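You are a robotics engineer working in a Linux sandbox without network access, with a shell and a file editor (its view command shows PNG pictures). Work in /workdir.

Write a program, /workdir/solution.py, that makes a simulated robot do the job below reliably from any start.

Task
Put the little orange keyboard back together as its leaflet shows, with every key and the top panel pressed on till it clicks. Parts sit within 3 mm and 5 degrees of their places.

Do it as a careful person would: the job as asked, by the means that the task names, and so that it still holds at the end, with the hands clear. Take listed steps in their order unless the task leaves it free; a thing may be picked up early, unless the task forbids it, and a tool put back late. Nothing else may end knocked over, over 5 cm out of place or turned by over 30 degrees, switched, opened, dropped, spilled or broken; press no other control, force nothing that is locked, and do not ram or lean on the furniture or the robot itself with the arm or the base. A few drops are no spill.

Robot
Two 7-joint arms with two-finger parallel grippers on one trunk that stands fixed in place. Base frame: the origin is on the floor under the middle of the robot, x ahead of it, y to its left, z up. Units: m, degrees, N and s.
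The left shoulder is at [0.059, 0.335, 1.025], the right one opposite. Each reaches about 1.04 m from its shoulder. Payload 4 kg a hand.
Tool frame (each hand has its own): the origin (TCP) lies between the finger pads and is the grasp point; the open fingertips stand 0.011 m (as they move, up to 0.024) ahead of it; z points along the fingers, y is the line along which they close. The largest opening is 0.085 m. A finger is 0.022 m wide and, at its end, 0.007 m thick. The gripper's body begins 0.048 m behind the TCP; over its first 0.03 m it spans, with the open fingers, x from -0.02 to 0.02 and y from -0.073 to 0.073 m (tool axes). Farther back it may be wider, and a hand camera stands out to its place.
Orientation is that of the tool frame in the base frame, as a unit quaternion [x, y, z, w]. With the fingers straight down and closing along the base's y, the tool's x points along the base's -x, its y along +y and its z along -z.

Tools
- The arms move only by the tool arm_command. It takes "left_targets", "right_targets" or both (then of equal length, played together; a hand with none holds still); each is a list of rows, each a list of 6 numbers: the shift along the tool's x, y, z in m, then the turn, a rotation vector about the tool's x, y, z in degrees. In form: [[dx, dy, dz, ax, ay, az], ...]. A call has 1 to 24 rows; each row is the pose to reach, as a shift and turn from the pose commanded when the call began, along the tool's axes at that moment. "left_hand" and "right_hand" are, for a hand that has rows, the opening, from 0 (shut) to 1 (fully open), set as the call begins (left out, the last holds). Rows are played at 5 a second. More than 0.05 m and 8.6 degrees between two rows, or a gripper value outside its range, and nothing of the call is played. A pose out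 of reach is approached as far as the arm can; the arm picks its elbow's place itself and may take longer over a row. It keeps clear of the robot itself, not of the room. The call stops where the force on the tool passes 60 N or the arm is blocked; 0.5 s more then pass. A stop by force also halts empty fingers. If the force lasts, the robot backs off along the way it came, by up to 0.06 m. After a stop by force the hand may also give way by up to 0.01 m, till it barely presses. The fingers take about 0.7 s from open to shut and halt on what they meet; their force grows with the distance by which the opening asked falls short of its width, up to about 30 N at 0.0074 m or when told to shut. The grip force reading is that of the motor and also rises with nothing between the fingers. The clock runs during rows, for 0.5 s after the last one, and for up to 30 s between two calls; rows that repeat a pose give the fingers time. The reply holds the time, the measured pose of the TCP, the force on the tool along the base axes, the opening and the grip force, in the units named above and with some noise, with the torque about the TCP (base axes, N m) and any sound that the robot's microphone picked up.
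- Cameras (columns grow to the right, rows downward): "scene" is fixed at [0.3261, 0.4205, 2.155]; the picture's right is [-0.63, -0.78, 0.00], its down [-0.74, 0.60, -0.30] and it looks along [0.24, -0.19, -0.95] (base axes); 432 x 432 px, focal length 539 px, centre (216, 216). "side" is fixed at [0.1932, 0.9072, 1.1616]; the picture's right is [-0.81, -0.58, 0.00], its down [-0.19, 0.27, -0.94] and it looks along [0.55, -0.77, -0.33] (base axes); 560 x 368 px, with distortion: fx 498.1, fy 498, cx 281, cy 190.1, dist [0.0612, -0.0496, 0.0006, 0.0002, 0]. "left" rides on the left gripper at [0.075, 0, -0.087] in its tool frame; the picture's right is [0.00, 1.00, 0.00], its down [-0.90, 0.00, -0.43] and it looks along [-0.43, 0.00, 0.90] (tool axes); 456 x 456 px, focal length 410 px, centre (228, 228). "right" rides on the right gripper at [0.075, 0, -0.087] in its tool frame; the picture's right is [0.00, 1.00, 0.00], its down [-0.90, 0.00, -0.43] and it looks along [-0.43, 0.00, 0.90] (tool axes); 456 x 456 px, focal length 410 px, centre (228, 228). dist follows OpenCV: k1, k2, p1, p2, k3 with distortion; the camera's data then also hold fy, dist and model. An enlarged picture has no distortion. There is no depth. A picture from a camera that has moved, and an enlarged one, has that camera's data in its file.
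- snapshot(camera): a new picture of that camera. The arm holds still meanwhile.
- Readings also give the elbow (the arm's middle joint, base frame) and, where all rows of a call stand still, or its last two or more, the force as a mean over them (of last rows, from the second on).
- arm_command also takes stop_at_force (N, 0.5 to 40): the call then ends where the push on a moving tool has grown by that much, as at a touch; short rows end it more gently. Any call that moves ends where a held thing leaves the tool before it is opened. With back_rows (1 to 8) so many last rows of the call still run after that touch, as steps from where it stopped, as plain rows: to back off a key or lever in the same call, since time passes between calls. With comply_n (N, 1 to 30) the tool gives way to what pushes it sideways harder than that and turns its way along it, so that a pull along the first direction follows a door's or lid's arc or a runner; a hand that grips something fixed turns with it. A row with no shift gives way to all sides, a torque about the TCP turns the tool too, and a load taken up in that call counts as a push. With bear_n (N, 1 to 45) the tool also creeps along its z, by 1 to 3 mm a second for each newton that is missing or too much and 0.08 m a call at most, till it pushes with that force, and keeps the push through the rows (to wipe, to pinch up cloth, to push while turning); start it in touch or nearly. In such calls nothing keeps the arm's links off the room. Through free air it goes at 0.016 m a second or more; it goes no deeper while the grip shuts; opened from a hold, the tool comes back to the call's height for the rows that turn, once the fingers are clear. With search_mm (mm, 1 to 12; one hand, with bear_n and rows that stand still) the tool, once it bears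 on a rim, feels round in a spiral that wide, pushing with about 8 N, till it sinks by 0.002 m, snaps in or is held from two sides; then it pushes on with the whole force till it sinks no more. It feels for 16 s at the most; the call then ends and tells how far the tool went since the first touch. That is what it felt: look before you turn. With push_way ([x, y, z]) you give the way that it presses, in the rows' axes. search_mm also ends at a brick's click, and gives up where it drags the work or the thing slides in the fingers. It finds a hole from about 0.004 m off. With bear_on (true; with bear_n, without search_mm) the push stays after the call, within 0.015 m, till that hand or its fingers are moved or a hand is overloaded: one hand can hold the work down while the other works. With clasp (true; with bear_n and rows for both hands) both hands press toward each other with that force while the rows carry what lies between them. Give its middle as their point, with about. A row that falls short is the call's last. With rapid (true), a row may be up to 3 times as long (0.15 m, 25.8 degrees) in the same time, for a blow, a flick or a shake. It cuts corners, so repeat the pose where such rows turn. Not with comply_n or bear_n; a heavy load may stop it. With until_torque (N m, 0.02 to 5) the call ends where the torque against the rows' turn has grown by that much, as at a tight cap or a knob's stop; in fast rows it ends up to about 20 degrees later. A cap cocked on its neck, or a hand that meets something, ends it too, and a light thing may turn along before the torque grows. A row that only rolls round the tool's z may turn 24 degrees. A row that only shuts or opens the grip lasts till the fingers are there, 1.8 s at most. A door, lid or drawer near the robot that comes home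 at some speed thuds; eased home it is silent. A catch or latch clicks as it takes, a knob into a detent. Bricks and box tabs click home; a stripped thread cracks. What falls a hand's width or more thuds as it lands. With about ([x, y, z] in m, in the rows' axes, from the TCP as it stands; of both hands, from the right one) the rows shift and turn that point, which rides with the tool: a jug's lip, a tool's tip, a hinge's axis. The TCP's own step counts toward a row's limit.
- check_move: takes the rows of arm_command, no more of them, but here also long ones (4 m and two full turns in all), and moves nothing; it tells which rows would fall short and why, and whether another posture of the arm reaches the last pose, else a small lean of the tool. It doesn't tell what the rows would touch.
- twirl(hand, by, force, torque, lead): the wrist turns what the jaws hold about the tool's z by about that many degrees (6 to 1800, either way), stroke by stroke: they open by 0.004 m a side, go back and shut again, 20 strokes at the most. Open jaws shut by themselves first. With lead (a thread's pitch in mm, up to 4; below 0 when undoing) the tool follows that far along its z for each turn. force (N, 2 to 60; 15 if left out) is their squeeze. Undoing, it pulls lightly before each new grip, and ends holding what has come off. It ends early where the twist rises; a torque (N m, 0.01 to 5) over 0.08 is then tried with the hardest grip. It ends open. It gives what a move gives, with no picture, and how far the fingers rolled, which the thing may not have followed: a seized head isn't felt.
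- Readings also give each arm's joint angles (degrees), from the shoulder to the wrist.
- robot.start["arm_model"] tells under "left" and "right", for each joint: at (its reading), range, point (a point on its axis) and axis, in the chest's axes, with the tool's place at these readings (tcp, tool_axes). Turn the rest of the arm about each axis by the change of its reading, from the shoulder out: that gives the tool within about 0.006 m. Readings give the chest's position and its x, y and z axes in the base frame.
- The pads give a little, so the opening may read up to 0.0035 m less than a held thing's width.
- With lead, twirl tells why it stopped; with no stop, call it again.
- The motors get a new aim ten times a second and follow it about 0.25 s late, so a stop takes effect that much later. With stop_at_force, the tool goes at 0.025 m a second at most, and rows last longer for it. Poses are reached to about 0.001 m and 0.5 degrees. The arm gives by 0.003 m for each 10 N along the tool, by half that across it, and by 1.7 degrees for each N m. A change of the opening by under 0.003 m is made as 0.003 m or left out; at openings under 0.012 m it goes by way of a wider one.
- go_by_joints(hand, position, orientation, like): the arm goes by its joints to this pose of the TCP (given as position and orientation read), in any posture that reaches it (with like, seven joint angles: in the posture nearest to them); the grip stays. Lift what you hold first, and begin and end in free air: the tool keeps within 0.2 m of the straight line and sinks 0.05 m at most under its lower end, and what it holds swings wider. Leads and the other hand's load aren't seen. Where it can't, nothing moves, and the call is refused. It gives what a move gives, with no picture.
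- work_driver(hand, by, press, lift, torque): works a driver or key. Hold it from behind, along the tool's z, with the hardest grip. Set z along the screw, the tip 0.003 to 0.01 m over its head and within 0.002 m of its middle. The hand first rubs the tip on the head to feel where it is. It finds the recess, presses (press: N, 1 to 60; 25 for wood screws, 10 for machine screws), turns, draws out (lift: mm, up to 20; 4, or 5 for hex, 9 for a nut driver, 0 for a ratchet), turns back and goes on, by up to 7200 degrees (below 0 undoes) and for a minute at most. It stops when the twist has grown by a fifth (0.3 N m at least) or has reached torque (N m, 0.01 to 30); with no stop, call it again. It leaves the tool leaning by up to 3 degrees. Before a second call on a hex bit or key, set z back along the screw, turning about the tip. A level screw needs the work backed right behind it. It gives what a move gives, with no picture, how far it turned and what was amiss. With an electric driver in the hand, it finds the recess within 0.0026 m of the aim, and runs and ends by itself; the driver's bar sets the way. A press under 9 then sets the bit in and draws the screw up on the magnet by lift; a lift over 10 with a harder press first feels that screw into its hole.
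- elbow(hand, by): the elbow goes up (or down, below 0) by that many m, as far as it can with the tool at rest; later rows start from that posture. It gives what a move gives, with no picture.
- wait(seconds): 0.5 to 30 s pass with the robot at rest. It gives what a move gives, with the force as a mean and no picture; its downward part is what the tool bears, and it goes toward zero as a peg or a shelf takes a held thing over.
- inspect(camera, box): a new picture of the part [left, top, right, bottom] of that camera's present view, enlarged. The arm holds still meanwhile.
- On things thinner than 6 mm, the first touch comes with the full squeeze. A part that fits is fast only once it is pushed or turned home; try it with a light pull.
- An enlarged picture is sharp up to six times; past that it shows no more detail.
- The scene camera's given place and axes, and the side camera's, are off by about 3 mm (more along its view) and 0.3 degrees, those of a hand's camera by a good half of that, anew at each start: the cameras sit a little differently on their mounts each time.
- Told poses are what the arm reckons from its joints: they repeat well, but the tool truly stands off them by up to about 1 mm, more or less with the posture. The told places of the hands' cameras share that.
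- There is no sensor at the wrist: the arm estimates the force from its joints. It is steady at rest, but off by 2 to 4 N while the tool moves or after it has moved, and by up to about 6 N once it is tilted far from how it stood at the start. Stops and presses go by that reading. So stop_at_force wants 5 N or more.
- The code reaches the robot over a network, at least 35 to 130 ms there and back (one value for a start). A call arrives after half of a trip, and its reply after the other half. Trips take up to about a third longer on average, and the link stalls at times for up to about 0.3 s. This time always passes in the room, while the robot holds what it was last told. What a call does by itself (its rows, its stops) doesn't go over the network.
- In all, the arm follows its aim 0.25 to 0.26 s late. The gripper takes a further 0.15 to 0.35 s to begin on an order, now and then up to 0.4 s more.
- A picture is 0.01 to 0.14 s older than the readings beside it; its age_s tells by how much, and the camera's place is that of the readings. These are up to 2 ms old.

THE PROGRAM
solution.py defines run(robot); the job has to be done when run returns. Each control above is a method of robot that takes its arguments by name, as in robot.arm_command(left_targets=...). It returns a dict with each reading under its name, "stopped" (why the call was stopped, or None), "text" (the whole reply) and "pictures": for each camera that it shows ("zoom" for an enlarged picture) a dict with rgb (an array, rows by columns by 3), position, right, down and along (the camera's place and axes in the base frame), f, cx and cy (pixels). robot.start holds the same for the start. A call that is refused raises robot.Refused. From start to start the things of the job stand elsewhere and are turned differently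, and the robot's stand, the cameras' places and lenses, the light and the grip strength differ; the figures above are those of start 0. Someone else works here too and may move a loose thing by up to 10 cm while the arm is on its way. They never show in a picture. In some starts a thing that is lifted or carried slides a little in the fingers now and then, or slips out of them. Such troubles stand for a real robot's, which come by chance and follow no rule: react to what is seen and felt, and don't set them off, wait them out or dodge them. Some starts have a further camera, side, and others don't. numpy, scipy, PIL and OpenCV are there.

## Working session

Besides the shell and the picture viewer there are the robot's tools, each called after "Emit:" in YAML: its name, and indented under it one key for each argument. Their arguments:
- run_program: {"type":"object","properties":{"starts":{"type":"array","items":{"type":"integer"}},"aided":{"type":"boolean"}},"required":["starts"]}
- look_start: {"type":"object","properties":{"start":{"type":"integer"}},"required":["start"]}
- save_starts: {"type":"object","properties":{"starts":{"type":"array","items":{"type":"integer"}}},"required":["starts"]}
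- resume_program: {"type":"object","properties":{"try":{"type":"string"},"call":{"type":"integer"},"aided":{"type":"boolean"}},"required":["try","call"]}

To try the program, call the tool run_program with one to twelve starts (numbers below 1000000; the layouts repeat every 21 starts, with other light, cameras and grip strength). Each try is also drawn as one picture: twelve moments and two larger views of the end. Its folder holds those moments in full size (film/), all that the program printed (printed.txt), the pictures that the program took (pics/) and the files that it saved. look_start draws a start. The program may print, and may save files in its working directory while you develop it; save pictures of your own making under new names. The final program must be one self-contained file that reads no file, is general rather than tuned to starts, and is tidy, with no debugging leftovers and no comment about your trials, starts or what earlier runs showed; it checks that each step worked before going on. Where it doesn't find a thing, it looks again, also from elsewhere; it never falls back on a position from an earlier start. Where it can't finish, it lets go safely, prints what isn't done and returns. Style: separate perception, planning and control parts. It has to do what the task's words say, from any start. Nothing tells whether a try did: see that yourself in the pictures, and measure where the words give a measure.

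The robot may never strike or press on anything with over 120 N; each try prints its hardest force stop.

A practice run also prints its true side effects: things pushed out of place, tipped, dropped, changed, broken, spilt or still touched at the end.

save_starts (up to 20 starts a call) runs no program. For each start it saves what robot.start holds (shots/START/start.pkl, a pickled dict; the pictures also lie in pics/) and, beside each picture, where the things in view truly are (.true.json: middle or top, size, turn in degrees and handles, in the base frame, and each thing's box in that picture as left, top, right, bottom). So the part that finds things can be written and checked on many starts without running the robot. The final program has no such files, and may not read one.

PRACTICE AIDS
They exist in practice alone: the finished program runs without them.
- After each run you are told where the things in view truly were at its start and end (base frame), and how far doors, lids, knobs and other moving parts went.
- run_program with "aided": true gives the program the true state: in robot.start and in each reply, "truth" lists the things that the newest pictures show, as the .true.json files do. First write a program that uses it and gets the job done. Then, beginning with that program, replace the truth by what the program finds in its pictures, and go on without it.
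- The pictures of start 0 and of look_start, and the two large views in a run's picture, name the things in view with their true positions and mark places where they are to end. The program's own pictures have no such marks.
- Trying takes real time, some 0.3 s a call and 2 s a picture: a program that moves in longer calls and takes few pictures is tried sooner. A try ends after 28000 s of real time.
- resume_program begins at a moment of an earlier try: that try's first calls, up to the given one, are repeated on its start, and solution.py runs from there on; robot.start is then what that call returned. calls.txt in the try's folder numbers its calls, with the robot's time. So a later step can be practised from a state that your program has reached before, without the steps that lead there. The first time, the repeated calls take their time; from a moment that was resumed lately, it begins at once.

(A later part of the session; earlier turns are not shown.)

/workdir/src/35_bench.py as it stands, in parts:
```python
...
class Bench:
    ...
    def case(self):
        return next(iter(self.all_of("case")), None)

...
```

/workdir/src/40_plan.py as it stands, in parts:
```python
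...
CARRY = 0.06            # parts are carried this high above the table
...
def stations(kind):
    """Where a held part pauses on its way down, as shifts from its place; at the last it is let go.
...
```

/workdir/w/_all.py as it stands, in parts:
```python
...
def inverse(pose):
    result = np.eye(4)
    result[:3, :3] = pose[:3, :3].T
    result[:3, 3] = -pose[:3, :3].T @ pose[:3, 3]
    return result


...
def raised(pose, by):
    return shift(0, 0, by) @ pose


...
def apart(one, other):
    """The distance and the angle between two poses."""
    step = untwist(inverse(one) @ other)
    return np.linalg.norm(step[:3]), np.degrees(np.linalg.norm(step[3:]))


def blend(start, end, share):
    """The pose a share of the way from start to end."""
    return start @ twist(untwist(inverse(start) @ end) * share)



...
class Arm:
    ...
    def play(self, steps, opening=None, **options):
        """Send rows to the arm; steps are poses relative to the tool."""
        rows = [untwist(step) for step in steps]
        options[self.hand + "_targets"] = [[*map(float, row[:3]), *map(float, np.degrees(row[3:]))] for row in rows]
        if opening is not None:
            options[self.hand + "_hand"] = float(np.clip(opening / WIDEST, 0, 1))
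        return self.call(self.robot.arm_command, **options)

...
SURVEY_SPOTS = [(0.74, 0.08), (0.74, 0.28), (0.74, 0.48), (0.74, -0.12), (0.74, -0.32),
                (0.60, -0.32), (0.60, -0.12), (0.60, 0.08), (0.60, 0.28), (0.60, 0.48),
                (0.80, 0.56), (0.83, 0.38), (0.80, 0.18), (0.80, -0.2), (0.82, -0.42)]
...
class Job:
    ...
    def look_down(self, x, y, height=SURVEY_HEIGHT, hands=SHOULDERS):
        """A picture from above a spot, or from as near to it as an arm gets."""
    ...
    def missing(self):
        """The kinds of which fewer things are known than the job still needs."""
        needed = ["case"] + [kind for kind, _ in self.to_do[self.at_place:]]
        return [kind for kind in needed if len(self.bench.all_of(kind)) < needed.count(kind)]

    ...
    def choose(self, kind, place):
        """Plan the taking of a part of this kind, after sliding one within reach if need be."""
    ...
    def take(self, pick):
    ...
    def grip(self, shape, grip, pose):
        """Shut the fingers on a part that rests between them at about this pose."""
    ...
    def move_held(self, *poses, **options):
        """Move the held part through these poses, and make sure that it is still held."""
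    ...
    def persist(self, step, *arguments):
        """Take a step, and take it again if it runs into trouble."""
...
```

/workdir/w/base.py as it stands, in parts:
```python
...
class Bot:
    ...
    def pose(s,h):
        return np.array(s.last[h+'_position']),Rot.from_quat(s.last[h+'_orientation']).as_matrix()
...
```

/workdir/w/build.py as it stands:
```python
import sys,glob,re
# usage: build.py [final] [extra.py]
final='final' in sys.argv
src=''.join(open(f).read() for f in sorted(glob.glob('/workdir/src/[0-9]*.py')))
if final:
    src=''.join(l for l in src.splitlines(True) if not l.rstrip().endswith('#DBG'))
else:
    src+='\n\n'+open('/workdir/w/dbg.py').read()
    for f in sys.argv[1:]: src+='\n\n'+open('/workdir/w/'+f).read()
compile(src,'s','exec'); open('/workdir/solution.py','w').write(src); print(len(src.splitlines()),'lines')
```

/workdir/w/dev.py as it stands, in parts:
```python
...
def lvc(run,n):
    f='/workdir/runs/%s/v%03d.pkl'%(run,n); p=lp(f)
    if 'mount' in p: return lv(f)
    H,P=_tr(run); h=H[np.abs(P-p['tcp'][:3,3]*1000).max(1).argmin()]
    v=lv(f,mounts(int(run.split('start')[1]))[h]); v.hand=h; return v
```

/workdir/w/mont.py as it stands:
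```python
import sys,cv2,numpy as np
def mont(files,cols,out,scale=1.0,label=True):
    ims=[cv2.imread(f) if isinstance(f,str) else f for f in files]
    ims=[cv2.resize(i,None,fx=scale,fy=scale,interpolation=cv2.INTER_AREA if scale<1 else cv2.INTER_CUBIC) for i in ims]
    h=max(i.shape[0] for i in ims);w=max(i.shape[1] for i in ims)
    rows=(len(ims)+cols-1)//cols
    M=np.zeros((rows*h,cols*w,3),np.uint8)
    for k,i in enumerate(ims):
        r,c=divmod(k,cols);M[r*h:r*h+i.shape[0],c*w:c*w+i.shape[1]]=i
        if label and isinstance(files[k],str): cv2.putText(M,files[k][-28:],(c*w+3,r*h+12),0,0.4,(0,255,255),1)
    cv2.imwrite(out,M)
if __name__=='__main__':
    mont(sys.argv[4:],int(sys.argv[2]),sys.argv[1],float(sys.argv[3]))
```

Emit:
run_program:
  starts: [19,4,6,9,10,12]

```text
start 19: the program ran to its end; ended at 123 s after 65 calls; force stops 0; side effects: none; picture: runs/027_start19/film.png
truly, at the start (base frame, m): keyboard case middle [0.731, 0.091, 0.764], turned -101.0 degrees; contact board middle [0.826, 0.374, 0.745], turned -92.0 degrees; black key middle [0.652, 0.466, 0.753], turned -82.0 degrees; black key middle [0.603, 0.529, 0.753], turned -76.0 degrees; black key middle [0.679, -0.268, 0.753], turned -92.0 degrees; black key middle [0.684, -0.301, 0.753], turned -92.0 degrees; black key middle [0.674, -0.358, 0.753], turned -71.0 degrees; white key middle [0.714, -0.123, 0.748], turned -87.0 degrees; white key middle [0.729, 0.25, 0.748], turned -91.0 degrees; white key middle [0.634, 0.359, 0.748], turned -85.0 degrees; white key middle [0.72, 0.413, 0.748], turned -87.0 degrees; white key middle [0.7, -0.067, 0.748], turned -90.0 degrees; white key middle [0.698, -0.219, 0.748], turned -86.0 degrees; white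 key middle [0.717, -0.175, 0.748], turned -90.0 degrees; white key middle [0.705, 0.295, 0.748], turned -92.0 degrees; top panel middle [0.846, -0.17, 0.749], turned -85.0 degrees
truly, at the end (base frame, m): keyboard case middle [0.731, 0.091, 0.764], turned -101.0 degrees; contact board middle [0.826, 0.374, 0.745], turned -92.0 degrees; black key middle [0.652, 0.466, 0.753], turned -82.0 degrees; black key middle [0.603, 0.529, 0.753], turned -76.0 degrees; black key middle [0.679, -0.268, 0.753], turned -92.0 degrees; black key middle [0.684, -0.301, 0.753], turned -92.0 degrees; black key middle [0.674, -0.358, 0.753], turned -71.0 degrees; white key middle [0.627, -0.124, 0.748], turned -86.0 degrees; white key middle [0.729, 0.25, 0.748], turned -91.0 degrees; white key middle [0.634, 0.359, 0.748], turned -85.0 degrees; white key middle [0.72, 0.413, 0.748], turned -87.0 degrees; white key middle [0.7, -0.067, 0.748], turned -90.0 degrees; white key middle [0.698, -0.219, 0.748], turned -86.0 degrees; white key middle [0.717, -0.175, 0.748], turned -90.0 degrees; white key middle [0.705, 0.295, 0.748], turned -92.0 degrees; top panel middle [0.846, -0.17, 0.749], turned -85.0 degrees
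6 TROUBLE the table isn't where it was seen
6 TROUBLE the table isn't where it was seen
6 TROUBLE the table isn't where it was seen
6 TROUBLE the table isn't where it was seen
6 TROUBLE the table isn't where it was seen
6 TROUBLE the table isn't where it was seen
6 TROUBLE the table isn't where it was seen
6 TROUBLE the table isn't where it was seen
Not finished: the table isn't where it was seen. Still to be put on: board, black key, black key, black key, black key, black key, C key, C key, D key, D key, D key, E key, E key, end key, panel.

start 4: the program ran to its end; ended at 712 s after 566 calls; force stops 0; side effects: none; picture: runs/027_start4/film.png
truly, at the start (base frame, m): keyboard case middle [0.688, 0.084, 0.764], turned -87.0 degrees; contact board middle [0.855, 0.33, 0.745], turned -85.0 degrees; black key middle [0.713, 0.477, 0.753], turned -94.0 degrees; black key middle [0.598, 0.476, 0.753], turned -92.0 degrees; black key middle [0.629, -0.285, 0.753], turned -97.0 degrees; black key middle [0.754, -0.307, 0.753], turned -96.0 degrees; black key middle [0.621, -0.363, 0.753], turned -106.0 degrees; white key middle [0.675, -0.116, 0.748], turned -83.0 degrees; white key middle [0.68, 0.237, 0.748], turned -99.0 degrees; white key middle [0.73, 0.369, 0.748], turned -91.0 degrees; white key middle [0.726, 0.424, 0.748], turned -85.0 degrees; white key middle [0.691, -0.064, 0.748], turned -93.0 degrees; white key middle [0.655, -0.234, 0.748], turned -89.0 degrees; white key middle [0.721, -0.172, 0.748], turned -95.0 degrees; white key middle [0.691, 0.315, 0.748], turned -78.0 degrees; top panel middle [0.852, -0.144, 0.749], turned -89.0 degrees
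truly, at the end (base frame, m): keyboard case middle [0.688, 0.084, 0.764], turned -87.0 degrees; contact board middle [0.693, 0.084, 0.753], turned -87.0 degrees; black key middle [0.693, 0.155, 0.773], turned -87.0 degrees; black key middle [0.694, 0.132, 0.773], turned -87.0 degrees; black key middle [0.696, 0.085, 0.773], turned -87.0 degrees; black key middle [0.698, 0.038, 0.773], turned -87.0 degrees; black key middle [0.697, 0.061, 0.773], turned -87.0 degrees; white key middle [0.672, 0.095, 0.768], turned -87.0 degrees; white key middle [0.67, 0.142, 0.768], turned -87.0 degrees; white key middle [0.671, 0.119, 0.768], turned -87.0 degrees; white key middle [0.669, 0.166, 0.768], turned -87.0 degrees; white key middle [0.674, 0.048, 0.768], turned -87.0 degrees; white key middle [0.673, 0.072, 0.768], turned -88.0 degrees; white key middle [0.675, 0.025, 0.768], turned -87.0 degrees; white key middle [0.676, 0.001, 0.768], turned -87.0 degrees; top panel middle [0.752, 0.087, 0.787], turned -87.0 degrees
9    !! slid 9 board [-0.38 -0.08 -0.03 -0.01  4.14 -0.77] 0.957
34    !! slid 34 black key [-0.07  0.16 -0.05  0.01  2.61  0.76] 0.955
49 TROUBLE no black key can be taken
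86    !! caught D key 2 1.113 5.762
95       !! 437.300 stopped in row 5 (right hand): the held thing left the tool; the commanded pose is now the measured one
95    !! slip D key [690.79 -64.65 797.58] from [690.92 -64.85 740.48]
96 TROUBLE the D key left the fingers

start 6: the program ran to its end; ended at 250 s after 137 calls; force stops 0; side effects: none; picture: runs/027_start6/film.png
truly, at the start (base frame, m): keyboard case middle [0.679, 0.096, 0.764], turned -97.0 degrees; contact board middle [0.828, 0.37, 0.745], turned -86.0 degrees; black key middle [0.582, 0.469, 0.753], turned -73.0 degrees; black key middle [0.611, 0.544, 0.753], turned -54.0 degrees; black key middle [0.726, -0.283, 0.753], turned -97.0 degrees; black key middle [0.722, -0.335, 0.753], turned -91.0 degrees; black key middle [0.674, -0.39, 0.753], turned -60.0 degrees; white key middle [0.655, -0.122, 0.748], turned -85.0 degrees; white key middle [0.713, 0.251, 0.748], turned -94.0 degrees; white key middle [0.713, 0.367, 0.748], turned -93.0 degrees; white key middle [0.72, 0.423, 0.748], turned -87.0 degrees; white key middle [0.697, -0.074, 0.748], turned -88.0 degrees; white key middle [0.732, -0.231, 0.748], turned -92.0 degrees; white key middle [0.728, -0.177, 0.748], turned -84.0 degrees; white key middle [0.679, 0.31, 0.748], turned -92.0 degrees; top panel middle [0.85, -0.17, 0.749], turned -90.0 degrees
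truly, at the end (base frame, m): keyboard case middle [0.679, 0.097, 0.764], turned -97.0 degrees; contact board middle [0.685, 0.096, 0.753], turned 84.0 degrees; black key middle [0.695, 0.166, 0.773], turned -97.0 degrees; black key middle [0.599, 0.415, 0.746], turned -171.0 degrees; black key middle [0.726, -0.283, 0.753], turned -97.0 degrees; black key middle [0.722, -0.335, 0.753], turned -91.0 degrees; black key middle [0.674, -0.39, 0.753], turned -60.0 degrees; white key middle [0.655, -0.122, 0.748], turned -85.0 degrees; white key middle [0.713, 0.251, 0.748], turned -94.0 degrees; white key middle [0.713, 0.367, 0.748], turned -93.0 degrees; white key middle [0.72, 0.423, 0.748], turned -87.0 degrees; white key middle [0.697, -0.074, 0.748], turned -88.0 degrees; white key middle [0.732, -0.231, 0.748], turned -92.0 degrees; white key middle [0.728, -0.177, 0.748], turned -84.0 degrees; white key middle [0.679, 0.31, 0.748], turned -92.0 degrees; top panel middle [0.85, -0.17, 0.749], turned -90.0 degrees
15       !! 126.500 stopped in row 3 (left hand): the held thing left the tool; the commanded pose is now the measured one
15    !! slip black key [599.59 420.52 801.07] from [581.25 468.71 740.89]
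16 TROUBLE the black key left the fingers
16    !! righting [593.29 -54.27 787.64] [-0.71 -0.71  0.  ]
16 TROUBLE the right arm was stopped on its way
16    !! righting [593.29 -54.27 787.64] [-0.71 -0.71  0.  ]
22    !! slid 22 black key [ 0.71 -0.23  0.03  0.01 -7.28  0.55] 0.752
23    !! slid 23 black key [-0.59 -0.02 -0.01  0.07  8.11 -0.1 ] 0.878
31       !! 217.700 stopped in row 8 (left hand): the held thing left the tool; the commanded pose is now the measured one
31    !! slip black key [648.32 357.59 801.06] from [610.36 544.11 741.24]
GAVE UP the black key is lost 13

start 9: the program ran to its end; ended at 743 s after 584 calls; force stops 0; side effects: none; picture: runs/027_start9/film.png
truly, at the start (base frame, m): keyboard case middle [0.694, 0.097, 0.764], turned -82.0 degrees; contact board middle [0.846, 0.358, 0.745], turned -106.0 degrees; black key middle [0.731, 0.469, 0.753], turned -82.0 degrees; black key middle [0.619, 0.517, 0.753], turned -104.0 degrees; black key middle [0.702, -0.277, 0.753], turned -77.0 degrees; black key middle [0.706, -0.32, 0.753], turned -97.0 degrees; black key middle [0.684, -0.388, 0.753], turned -117.0 degrees; white key middle [0.723, -0.131, 0.748], turned -90.0 degrees; white key middle [0.711, 0.251, 0.748], turned -85.0 degrees; white key middle [0.717, 0.353, 0.748], turned -91.0 degrees; white key middle [0.684, 0.417, 0.748], turned -87.0 degrees; white key middle [0.707, -0.07, 0.748], turned -84.0 degrees; white key middle [0.697, -0.222, 0.748], turned -82.0 degrees; white key middle [0.707, -0.172, 0.748], turned -90.0 degrees; white key middle [0.685, 0.306, 0.748], turned -93.0 degrees; top panel middle [0.852, -0.189, 0.749], turned -84.0 degrees
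truly, at the end (base frame, m): keyboard case middle [0.654, 0.092, 0.764], turned -81.0 degrees; contact board middle [0.659, 0.093, 0.753], turned 99.0 degrees; black key middle [0.652, 0.163, 0.773], turned -81.0 degrees; black key middle [0.655, 0.14, 0.773], turned -81.0 degrees; black key middle [0.666, 0.07, 0.773], turned -81.0 degrees; black key middle [0.662, 0.093, 0.773], turned -81.0 degrees; black key middle [0.669, 0.047, 0.773], turned -81.0 degrees; white key middle [0.637, 0.101, 0.768], turned -81.0 degrees; white key middle [0.63, 0.148, 0.768], turned -81.0 degrees; white key middle [0.634, 0.125, 0.768], turned -81.0 degrees; white key middle [0.627, 0.171, 0.768], turned -81.0 degrees; white key middle [0.641, 0.078, 0.768], turned -82.0 degrees; white key middle [0.644, 0.055, 0.768], turned -81.0 degrees; white key middle [0.648, 0.032, 0.768], turned -81.0 degrees; white key middle [0.651, 0.008, 0.768], turned -82.0 degrees; top panel middle [0.718, 0.102, 0.787], turned -81.0 degrees
74 TROUBLE the C key doesn't lie as it did
111    !! caught D key 2 1.184 5.046
122    !! slid 122 E key [ 0.22  0.22 -0.03 -0.   -1.43 -0.05] 0.970
123    !! slid 123 E key [-0.14 -0.03  0.03 -0.    1.79  0.  ] 1.000
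149       !! 648.300 stopped in row 3 (left hand): the held thing left the tool; the commanded pose is now the measured one

start 10: the program ran to its end; ended at 709 s after 566 calls; force stops 0; side effects: none; picture: runs/027_start10/film.png
truly, at the start (base frame, m): keyboard case middle [0.695, 0.085, 0.764], turned -95.0 degrees; contact board middle [0.872, 0.296, 0.745], turned -69.0 degrees; black key middle [0.667, 0.475, 0.753], turned -89.0 degrees; black key middle [0.751, 0.542, 0.753], turned -124.0 degrees; black key middle [0.804, -0.246, 0.753], turned -84.0 degrees; black key middle [0.625, -0.301, 0.753], turned -69.0 degrees; black key middle [0.602, -0.38, 0.753], turned -102.0 degrees; white key middle [0.718, -0.12, 0.748], turned -87.0 degrees; white key middle [0.717, 0.249, 0.748], turned -99.0 degrees; white key middle [0.656, 0.365, 0.748], turned -95.0 degrees; white key middle [0.729, 0.425, 0.748], turned -83.0 degrees; white key middle [0.698, -0.069, 0.748], turned -98.0 degrees; white key middle [0.658, -0.226, 0.748], turned -77.0 degrees; white key middle [0.731, -0.166, 0.748], turned -90.0 degrees; white key middle [0.69, 0.301, 0.748], turned -88.0 degrees; top panel middle [0.851, -0.044, 0.749], turned -90.0 degrees
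truly, at the end (base frame, m): keyboard case middle [0.696, 0.085, 0.764], turned -95.0 degrees; contact board middle [0.701, 0.086, 0.753], turned -95.0 degrees; black key middle [0.71, 0.155, 0.773], turned -95.0 degrees; black key middle [0.699, 0.038, 0.773], turned -95.0 degrees; black key middle [0.708, 0.132, 0.773], turned -95.0 degrees; black key middle [0.704, 0.085, 0.773], turned -95.0 degrees; black key middle [0.702, 0.061, 0.773], turned -95.0 degrees; white key middle [0.681, 0.099, 0.768], turned -95.0 degrees; white key middle [0.677, 0.052, 0.768], turned -95.0 degrees; white key middle [0.683, 0.122, 0.768], turned -95.0 degrees; white key middle [0.688, 0.169, 0.768], turned -95.0 degrees; white key middle [0.686, 0.145, 0.768], turned -95.0 degrees; white key middle [0.679, 0.075, 0.768], turned -95.0 degrees; white key middle [0.675, 0.028, 0.768], turned -95.0 degrees; white key middle [0.673, 0.005, 0.768], turned -95.0 degrees; top panel middle [0.76, 0.08, 0.787], turned -95.0 degrees
45    !! slid 45 black key [-0.34  0.32 -1.77 -0.    0.01 -0.21] 0.940
63 TROUBLE the C key doesn't lie as it did
133    !! caught E key 2 0.984 4.927
149       !! 652.000 stopped in row 3 (right hand): the held thing left the tool; the commanded pose is now the measured one

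start 12: the program ran to its end; ended at 736 s after 576 calls; force stops 0; side effects: none; picture: runs/027_start12/film.png
truly, at the start (base frame, m): keyboard case middle [0.719, 0.096, 0.764], turned -95.0 degrees; contact board middle [0.883, 0.35, 0.745], turned -89.0 degrees; black key middle [0.823, 0.507, 0.753], turned -56.0 degrees; black key middle [0.714, 0.56, 0.753], turned -90.0 degrees; black key middle [0.664, -0.282, 0.753], turned -80.0 degrees; black key middle [0.678, -0.331, 0.753], turned -88.0 degrees; black key middle [0.703, -0.389, 0.753], turned -82.0 degrees; white key middle [0.691, -0.129, 0.748], turned -90.0 degrees; white key middle [0.743, 0.257, 0.748], turned -87.0 degrees; white key middle [0.689, 0.361, 0.748], turned -86.0 degrees; white key middle [0.642, 0.428, 0.748], turned -89.0 degrees; white key middle [0.723, -0.063, 0.748], turned -90.0 degrees; white key middle [0.698, -0.224, 0.748], turned -86.0 degrees; white key middle [0.711, -0.172, 0.748], turned -90.0 degrees; white key middle [0.636, 0.314, 0.748], turned -93.0 degrees; top panel middle [0.858, -0.175, 0.749], turned -97.0 degrees
truly, at the end (base frame, m): keyboard case middle [0.72, 0.097, 0.764], turned -95.0 degrees; contact board middle [0.725, 0.096, 0.753], turned 85.0 degrees; black key middle [0.734, 0.166, 0.773], turned -95.0 degrees; black key middle [0.732, 0.143, 0.773], turned -96.0 degrees; black key middle [0.728, 0.096, 0.773], turned -95.0 degrees; black key middle [0.726, 0.073, 0.773], turned -95.0 degrees; black key middle [0.723, 0.049, 0.773], turned -95.0 degrees; white key middle [0.706, 0.11, 0.768], turned -95.0 degrees; white key middle [0.71, 0.157, 0.768], turned -95.0 degrees; white key middle [0.699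, 0.04, 0.768], turned -95.0 degrees; white key middle [0.712, 0.18, 0.768], turned -96.0 degrees; white key middle [0.703, 0.086, 0.768], turned -96.0 degrees; white key middle [0.701, 0.063, 0.768], turned -96.0 degrees; white key middle [0.708, 0.133, 0.768], turned -95.0 degrees; white key middle [0.697, 0.016, 0.768], turned -95.0 degrees; top panel middle [0.784, 0.091, 0.787], turned -95.0 degrees
10 TROUBLE the grip on the board failed
78    !! slid 78 C key [ 0.22 -0.06  1.69  0.   -0.    0.01] 1.000
79    !! slid 79 C key [ 0.08  0.05 -2.27  0.01 -3.36 -0.08] 1.000
80    !! slid 80 C key [-0.14  0.02 -1.44 -0.    0.01  0.  ] 1.000
109    !! slid 109 D key [-0.41  0.07  0.06 -0.    1.76  0.02] 1.000
148       !! 671.600 stopped in row 3 (right hand): the held thing left the tool; the commanded pose is now the measured one
```

```bash
cd /workdir && cat runs/027_start19/log.txt | head -30; tail -22 runs/027_start19/trace.txt | head -12; echo; grep -n -v '^   \(held\|case\|rel\)' runs/027_start6/log.txt | tail -50
```

```text
survey 1 0.740 0.080 ['board', 'black key', 'black key', 'black key', 'black key', 'black key', 'C key', 'C key', 'D key', 'D key', 'D key', 'E key', 'E key', 'end key', 'panel']
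survey 2 0.740 0.280 ['black key', 'black key', 'black key', 'black key', 'black key', 'C key', 'C key', 'D key', 'D key', 'D key', 'E key', 'E key', 'panel']
survey 3 0.740 0.480 ['black key', 'black key', 'black key', 'black key', 'black key', 'C key', 'C key', 'D key', 'D key', 'D key', 'E key', 'E key', 'panel']
survey 4 0.740 -0.120 ['black key', 'black key', 'black key', 'black key', 'black key']
survey 5 0.740 -0.320 ['black key', 'black key', 'black key', 'black key', 'black key']
survey 6 0.600 -0.320 []
      ! 67.400 None stopped in row 2 (right hand): the force on the tool changed by as muc []
table right 756.150 738.272 [ 0.6  -0.12  0.78]
TROUBLE the table isn't where it was seen
      ! 73.100 None stopped in row 2 (right hand): the force on the tool changed by as muc []
table right 755.911 738.272 [ 0.6  -0.12  0.78]
TROUBLE the table isn't where it was seen
      ! 81.000 None stopped in row 2 (right hand): the force on the tool changed by as muc []
table right 756.038 738.272 [ 0.6  -0.12  0.78]
TROUBLE the table isn't where it was seen
      ! 88.200 None stopped in row 2 (right hand): the force on the tool changed by as muc []
table right 756.024 738.272 [ 0.6  -0.12  0.78]
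TROUBLE the table isn't where it was seen
      ! 95.400 None stopped in row 2 (right hand): the force on the tool changed by as muc []
table right 756.011 738.272 [ 0.6  -0.12  0.78]
TROUBLE the table isn't where it was seen
      ! 102.600 None stopped in row 2 (right hand): the force on the tool changed by as muc []
table right 756.111 738.272 [ 0.6  -0.12  0.78]
TROUBLE the table isn't where it was seen
      ! 108.400 None stopped in row 2 (right hand): the force on the tool changed by as muc []
table right 755.911 738.272 [ 0.6  -0.12  0.78]
TROUBLE the table isn't where it was seen
      ! 114.200 None stopped in row 2 (right hand): the force on the tool changed by as muc []
table right 755.911 738.272 [ 0.6  -0.12  0.78]
TROUBLE the table isn't where it was seen
  93.8 r [ 593 -120  794] yaw 0 w 0.0 J [ 28  44  -5 117 -55 -28  28] E [ 32 -20 133] F [-1  1  2] travel feel_table persist
  95.4 r [ 593 -118  781] yaw 0 w 0.0 J [ 27  46  -8 117 -53 -31  27] E [ 33 -20 132] F [-1  0  3] touch_down feel_table persist
  96.1 r [ 593 -119  781] yaw 0 w 0.0 J [ 26  46  -8 117 -52 -31  27] E [ 34 -20 132] F [-1  0  6] nudge touch_down feel_table
  97.1 r [ 592 -119  810] yaw 0 w 0.0 J [ 28  42  -5 117 -58 -27  32] E [ 31 -20 134] F [-1  0  2] nudge feel_table persist
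  98.9 r [ 593 -119  848] yaw 0 w 0.0 J [ 32  36   0 116 -68 -21  41] E [ 27 -20 136] F [-2  0  2] rise_to travel feel_table
 101.0 r [ 593 -120  794] yaw 0 w 0.0 J [ 28  44  -6 117 -56 -29  29] E [ 32 -20 133] F [-2  1  2] travel feel_table persist
 102.6 r [ 593 -120  782] yaw 0 w 0.0 J [ 28  46  -7 117 -54 -30  27] E [ 33 -19 132] F [-2  0  3] touch_down feel_table persist
 103.3 r [ 593 -120  782] yaw 0 w 0.0 J [ 27  46  -7 117 -54 -31  27] E [ 33 -19 132] F [-1  0  4] nudge touch_down feel_table
 104.2 r [ 593 -120  810] yaw 0 w 0.0 J [ 29  42  -4 117 -59 -26  32] E [ 31 -20 134] F [0 0 2] nudge feel_table persist
 105.5 r [ 593 -119  848] yaw 0 w 0.0 J [ 34  36   2 116 -69 -21  42] E [ 27 -20 136] F [-1  0  1] rise_to travel feel_table
 106.9 r [ 592 -120  794] yaw 0 w 0.0 J [ 29  44  -4 117 -55 -28  28] E [ 32 -19 133] F [-1  0  3] travel feel_table persist
 108.4 r [ 593 -120  781] yaw 0 w 0.0 J [ 27  46  -7 117 -53 -30  27] E [ 33 -20 132] F [-2  1  2] touch_down feel_table persist

4:survey 4 0.740 -0.120 ['black key', 'black key', 'black key', 'black key', 'black key']
5:survey 5 0.740 -0.320 []
6:      ! 64.400 None stopped in row 2 (right hand): the force on the tool changed by as muc []
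7:table right 741.338 738.172 [ 0.58 -0.08  0.77]
8:take board [828.17 369.01 741.34] -85.844 left cost 1.250 skew -25 [-20.    0.    3.2] room 12.981
9:   again 6 board ('board', array([-1.34, -0.06, -1.69, -0.01, -0.01,  0.09]), np.float64(0.97))
10:   between 7 True [ 0.15  0.61 -0.39  0.15 -0.06 -0.06] [-0.02 -0.27 -0.95 -0.03 -0.03 -0.02] 0.944
11:   gripped 8 [ 1.04 -0.34 -2.44 -0.01  0.18 -0.81] 0.952
22:   at place 12 [ 0.3  -0.53 -0.43 -0.25 -0.23  0.29] 0.985
23:take black key [580.91 468.2  741.34] 16.753 left cost 0.000 skew 0 [-20.   0.  14.] room 20.000
24:   again 13 black key ('black key', array([ 0.46,  0.64, -0.85,  0.04,  0.01,  0.39]), np.float64(1.0))
25:   between 14 True [-0.09  0.13 -0.02 -0.01  0.09 -0.  ] [ 0.01 -0.2  -1.26 -0.14  0.01 -0.05] 0.990
26:   gripped 15 [-0.01  0.05 -0.54 -0.02  0.07  0.1 ] 1.000
27:      !! 126.500 stopped in row 3 (left hand): the held thing left the tool; the commanded pose is now the measured one
28:      ! 126.500 None stopped in row 3 (left hand): the held thing left the tool; the comman []
29:   !! slip black key [599.59 420.52 801.07] from [581.25 468.71 740.89]
30:stray 16 black key [599.59 420.52 801.07] []
31:TROUBLE the black key left the fingers
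32:   !! righting [593.29 -54.27 787.64] [-0.71 -0.71  0.  ]
33:take toppled key [581.47 420.14 740.8 ] 24.726 right cost 0.000 skew 0 [-10.    0.    2.2] room 20.000
34:      refused it found no way there; nothing moved
35:      ! 139.600 None stopped in row 22 (left hand): the arm was blocked (hand on the other  []
36:TROUBLE the right arm was stopped on its way
37:   !! righting [593.29 -54.27 787.64] [-0.71 -0.71  0.  ]
38:take toppled key [581.47 420.14 740.8 ] 24.726 right cost 0.000 skew 0 [-10.    0.    2.2] room 20.000
39:   again 17 toppled key ('toppled key', array([ 1.53,  0.29,  0.46, -0.02, -0.01,  0.41]), np.float64(0.99))
40:   between 18 True [ 0.07  0.01 -0.37  0.16  0.19  0.24] [-0.73  0.35  0.6  -0.09 -0.18  0.19] 0.941
41:   gripped 19 [-0.66 -0.24 -0.56  0.   -0.15  0.16] 0.839
42:      ! 158.200 None stopped in row 1 (right hand): the force on the tool changed by as muc []
43:   stood [-1.69  0.25 -0.18 -0.15 -0.07 -0.04] [1.6 1.5 1.9]
44:   standing 20 [-0.33 -4.41  1.   -3.07 -0.21 -0.27] 0.866
45:   gripped 21 [-0.7  -0.05 -0.03  0.03  0.02  0.03] 0.794
47:   !! slid 22 black key [ 0.71 -0.23  0.03  0.01 -7.28  0.55] 0.752
51:   !! slid 23 black key [-0.59 -0.02 -0.01  0.07  8.11 -0.1 ] 0.878
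64:   at place 27 [-0.43 -0.15  1.45 -0.12 -0.06 -0.35] 0.955
65:      ! 198.200 snap stopped in row 1 (left hand): the force on the tool changed by as much []
66:   touch True [ 0.69  0.29 -1.37]
67:   pressed 0 1 [ 0.69  0.29 -1.37]
69:   at place 28 [-0.29 -0.39  0.59 -0.12 -0.12 -0.22] 0.949
70:take black key [610.42 543.57 741.03] 35.915 left cost 0.000 skew 0 [-20.   0.  14.] room 20.000
71:   again 29 black key ('black key', array([ 0.08,  0.55, -0.59, -0.03,  0.02, -0.28]), np.float64(0.98))
72:   between 30 True [-0.8   0.39  0.3   0.15  0.26  0.21] [-0.05 -0.22 -1.35  0.03 -0.06  0.03] 0.985
73:   gripped 31 [ 0.24 -0.06  0.18 -0.05  0.04  0.  ] 0.922
74:      !! 217.700 stopped in row 8 (left hand): the held thing left the tool; the commanded pose is now the measured one
75:      ! 217.700 None stopped in row 8 (left hand): the held thing left the tool; the comman []
76:   !! slip black key [648.32 357.59 801.06] from [610.36 544.11 741.24]
77:   on case 32 None
78:stray 32 black key [648.32 357.59 801.06] ['black key', 'black key', 'black key', 'black key']
79:   on case 33 None
80:stray 33 black key [648.32 357.59 801.06] ['black key', 'black key', 'black key', 'black key']
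```

View /workdir/runs/027_start19/film.png

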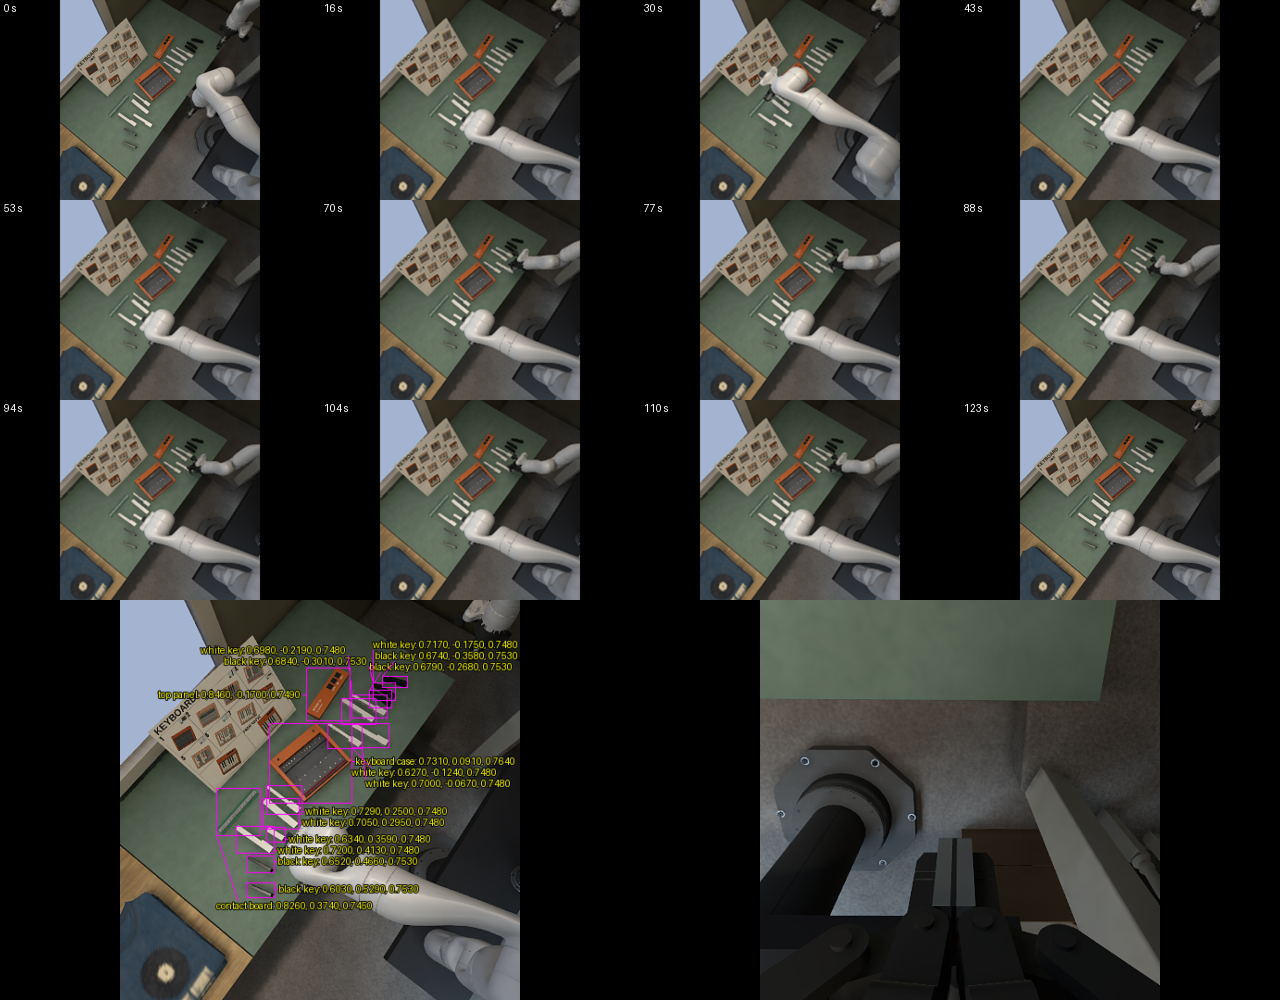

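```bash
cd /workdir && awk '$1>125 && $1<150' runs/027_start6/trace.txt; grep -n 'blocked' runs/027_start6/*.txt | cut -c1-300; cd w; rm -f a.png; python3 - <<'EOF'
from dev import *
ims=[]
for n in (32,33,34,35,36,16):
    v=lvc('027_start6',n); ims.append(v.rgb[...,::-1].astype(np.uint8))
cv2.imwrite('a.png',np.vstack([np.hstack(ims[:3]),np.hstack(ims[3:])]))
EOF
```

```text
 125.3 l [555 461 841] yaw 17 w 10.7 J [-12  32   1 131  -5 -23   2] E [ 28  38 138] F [ 0  0 -2] move_held carry set_on_pegs
 126.5 l [573 414 841] yaw 13 w 0.0 J [ -5  33   2 130  -9 -22   3] E [ 29  36 138] F [ 2 -1  0] move_held carry set_on_pegs
 127.3 l [573 414 851] yaw 13 w 0.0 J [ -5  31   3 129  -9 -20   3] E [ 28  35 138] F [ 1 -2  0] rise_to travel look_down
 129.0 l [570 421 931] yaw 0 w 85.1 J [-24  22 -13 110  -1  24  14] E [ 20  40 142] F [ 2 -1  0] travel look_down find_stray
 134.5 l [ 481  370 1011] yaw 0 w 85.1 J [-13  18 -10  92   3  70   2] E [ 18  37 143] F [ 1  0 -1] travel park use
 139.6 r [581 367 919] yaw 20 w 36.6 J [ 81  65  40  63  40  12 -90] E [ 13   5 120] F [ 4  3 -9] travel take take_toppled
 142.9 r [558 411 851] yaw 25 w 36.6 J [ 76  75  26  38  34  36 -76] E [ 17   6 113] F [ 1  1 -3] travel take take_toppled
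 143.7 r [559 411 846] yaw 24 w 36.6 J [ 76  74  28  45  36  28 -80] E [ 16   6 114] F [ 1  1 -4] travel take take_toppled
 145.4 r [561 410 795] yaw 24 w 36.6 J [ 77  79  32  44  36  25 -85] E [ 16   7 110] F [ 1  2 -3] take take_toppled
 147.2 r [560 411 766] yaw 24 w 36.6 J [ 77  82  33  43  36  24 -87] E [ 16   8 108] F [ 1  1 -3] take take_toppled persist
 148.7 r [561 411 766] yaw 25 w 25.9 J [ 77  82  32  42  35  25 -86] E [ 16   8 108] F [ 0  2 -1] set_opening grip take
runs/027_start6/log.txt:35:      ! 139.600 None stopped in row 22 (left hand): the arm was blocked (hand on the other  []
```

View /workdir/w/a.png

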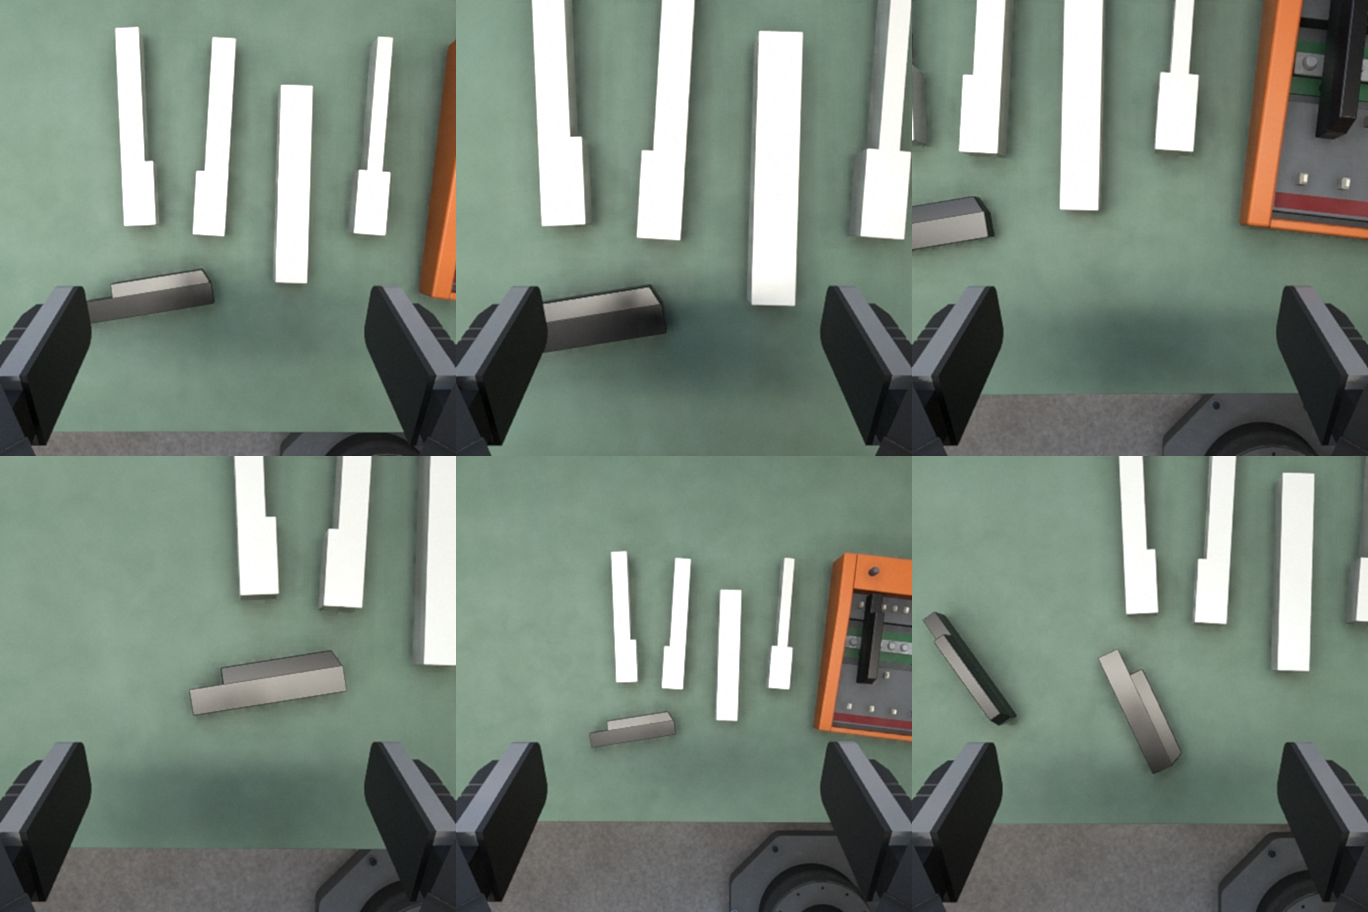

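```bash
cd /workdir && grep -H -B3 '!! slip' runs/*/log.txt | grep -v '^--' | grep 'slip\|stopped in row' | grep -v '  ! ' | cut -c6-190; ls runs | tr '\n' ' '
```

```text
022_start11/log.txt-      !! 283.800 stopped in row 4 (right hand): the held thing left the tool; the commanded pose is now the measured one
022_start11/log.txt:   !! slip black key [ 732.59 -368.52  795.25] from [ 731.81 -369.6   740.23]
022_start4/log.txt-      !! 132.800 stopped in row 5 (left hand): the held thing left the tool; the commanded pose is now the measured one
022_start4/log.txt:   !! slip black key [714.4  476.95 796.06] from [713.24 476.94 740.26]
022_start5/log.txt-      !! 167.500 stopped in row 4 (right hand): the held thing left the tool; the commanded pose is now the measured one
022_start5/log.txt:   !! slip black key [ 722.58 -268.14  795.  ] from [ 723.52 -266.91  740.8 ]
025_start11/log.txt-      !! 83.700 stopped in row 5 (left hand): the held thing left the tool; the commanded pose is now the measured one
025_start11/log.txt:   !! slip board [870.32 319.9  795.52] from [870.6  319.99 740.07]
025_start11/log.txt-      !! 175.700 stopped in row 6 (left hand): the held thing left the tool; the commanded pose is now the measured one
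025_start11/log.txt:   !! slip black key [751.2  549.87 799.82] from [750.97 550.3  740.03]
025_start4/log.txt-      !! 117.200 stopped in row 5 (left hand): the held thing left the tool; the commanded pose is now the measured one
025_start4/log.txt:   !! slip black key [713.11 478.34 799.82] from [712.91 477.54 739.72]
025_start5/log.txt-      !! 574.000 stopped in row 5 (left hand): the held thing left the tool; the commanded pose is now the measured one
025_start5/log.txt:   !! slip E key [741.13 371.13 791.86] from [741.5  371.82 739.86]
027_start4/log.txt-      !! 437.300 stopped in row 5 (right hand): the held thing left the tool; the commanded pose is now the measured one
027_start4/log.txt:   !! slip D key [690.79 -64.65 797.58] from [690.92 -64.85 740.48]
027_start6/log.txt-      !! 126.500 stopped in row 3 (left hand): the held thing left the tool; the commanded pose is now the measured one
027_start6/log.txt:   !! slip black key [599.59 420.52 801.07] from [581.25 468.71 740.89]
027_start6/log.txt-      !! 217.700 stopped in row 8 (left hand): the held thing left the tool; the commanded pose is now the measured one
027_start6/log.txt:   !! slip black key [648.32 357.59 801.06] from [610.36 544.11 741.24]
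002_start0 003_start0 004_start0 005_start0 006_start0 007_start0 008_start0 009_start16 010_start0 010_start1 010_start2 010_start3 010_start5 010_start7 011_start1 012_start1 013_start0 014_start0 015_start0 016_start0 017_start0 018_start0 019_start0 020_start0 021_start1 021_start2 021_start3 021_start4 022_start1 022_start11 022_start2 022_start4 022_start5 022_start8 023_start1 024_start5 025_start11 025_start14 025_start19 025_start2 025_start4 025_start5 026_start4 027_start10 027_start12 027_start19 027_start4 027_start6 027_start9 
```

```bash
cd /workdir && cat > w/e6.py <<'EOF'
# data collection: drop parts on the way, photograph them
import random
def _drop(self, kind, place, share):
    pick = self.choose(kind, place)
    self.take(pick)
    goal = self.bench.case.pose @ pick.place @ stations(kind)[0]
    level, part = self.bench.table_z + CARRY, self.arm.pose @ self.held.in_hand
    start, end = raised(part, max(level - part[2, 3], 0)), raised(goal, max(level - goal[2, 3], 0))
    self.move_held(start, stride=0.02)
    L = apart(start, end)[0]
    a = max(0, min(1, (share * L - 0.02) / L)); b = min(1, a + 0.09 / L)
    self.move_held(blend(start, end, a))
    held = self.held; T = blend(start, end, b) @ inverse(held.in_hand)
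    n = max(1, int(round((b - a) * L / 0.03)))
    self.arm.play([inverse(self.arm.pose) @ blend(self.arm.pose, T, (i + 1) / n) for i in range(n)], held.grip.width + 0.004)
    self.held = None
    at = blend(start, end, share)
    x, y = at[:2, 3]
    ns = [self.look_down(x + dx, y + dy, 0.3).n for dx, dy in ((-0.01, 0), (-0.04, 0.07), (-0.04, -0.07))]
    pickle.dump(dict(kind=kind, at=at, views=ns, table=self.bench.table_z, done=15 - len(self.to_do),
                     things=[(t.kind, t.pose) for t in self.bench.things]), open('drop%d.pkl' % ns[0], 'wb'))
    print('dropped', kind, ns, np.round(at[:3, 3], 3))
    self.bench.things = [t for t in self.bench.things]

def _assemble(self):
    for arm in self.arms.values():
        self.persist(arm.park, self.travel_level)
    self.persist(self.survey, SURVEY_SPOTS, lambda: not self.missing())
    self.persist(self.feel_table)
    rnd = random.Random(int(self.bench.case.pose[0, 3] * 1e5))
    for _ in range(rnd.choice((2, 3, 3))):
        self.persist(self.fit_part, *self.to_do[0]); self.to_do.pop(0)
    for k, share in ((0, rnd.uniform(0.7, 1.0)), (1, rnd.uniform(0.3, 0.7)), (5, rnd.uniform(0.15, 0.5)), (8, rnd.uniform(0.4, 1.0)), (9, rnd.uniform(0.2, 0.6))):
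        kind, place = self.to_do[k]
        try: _drop(self, kind, place, share)
        except Trouble as t: print('skip', t)
Job.assemble = _assemble
EOF
python3 w/build.py e6.py
```

```text
1840 lines
```

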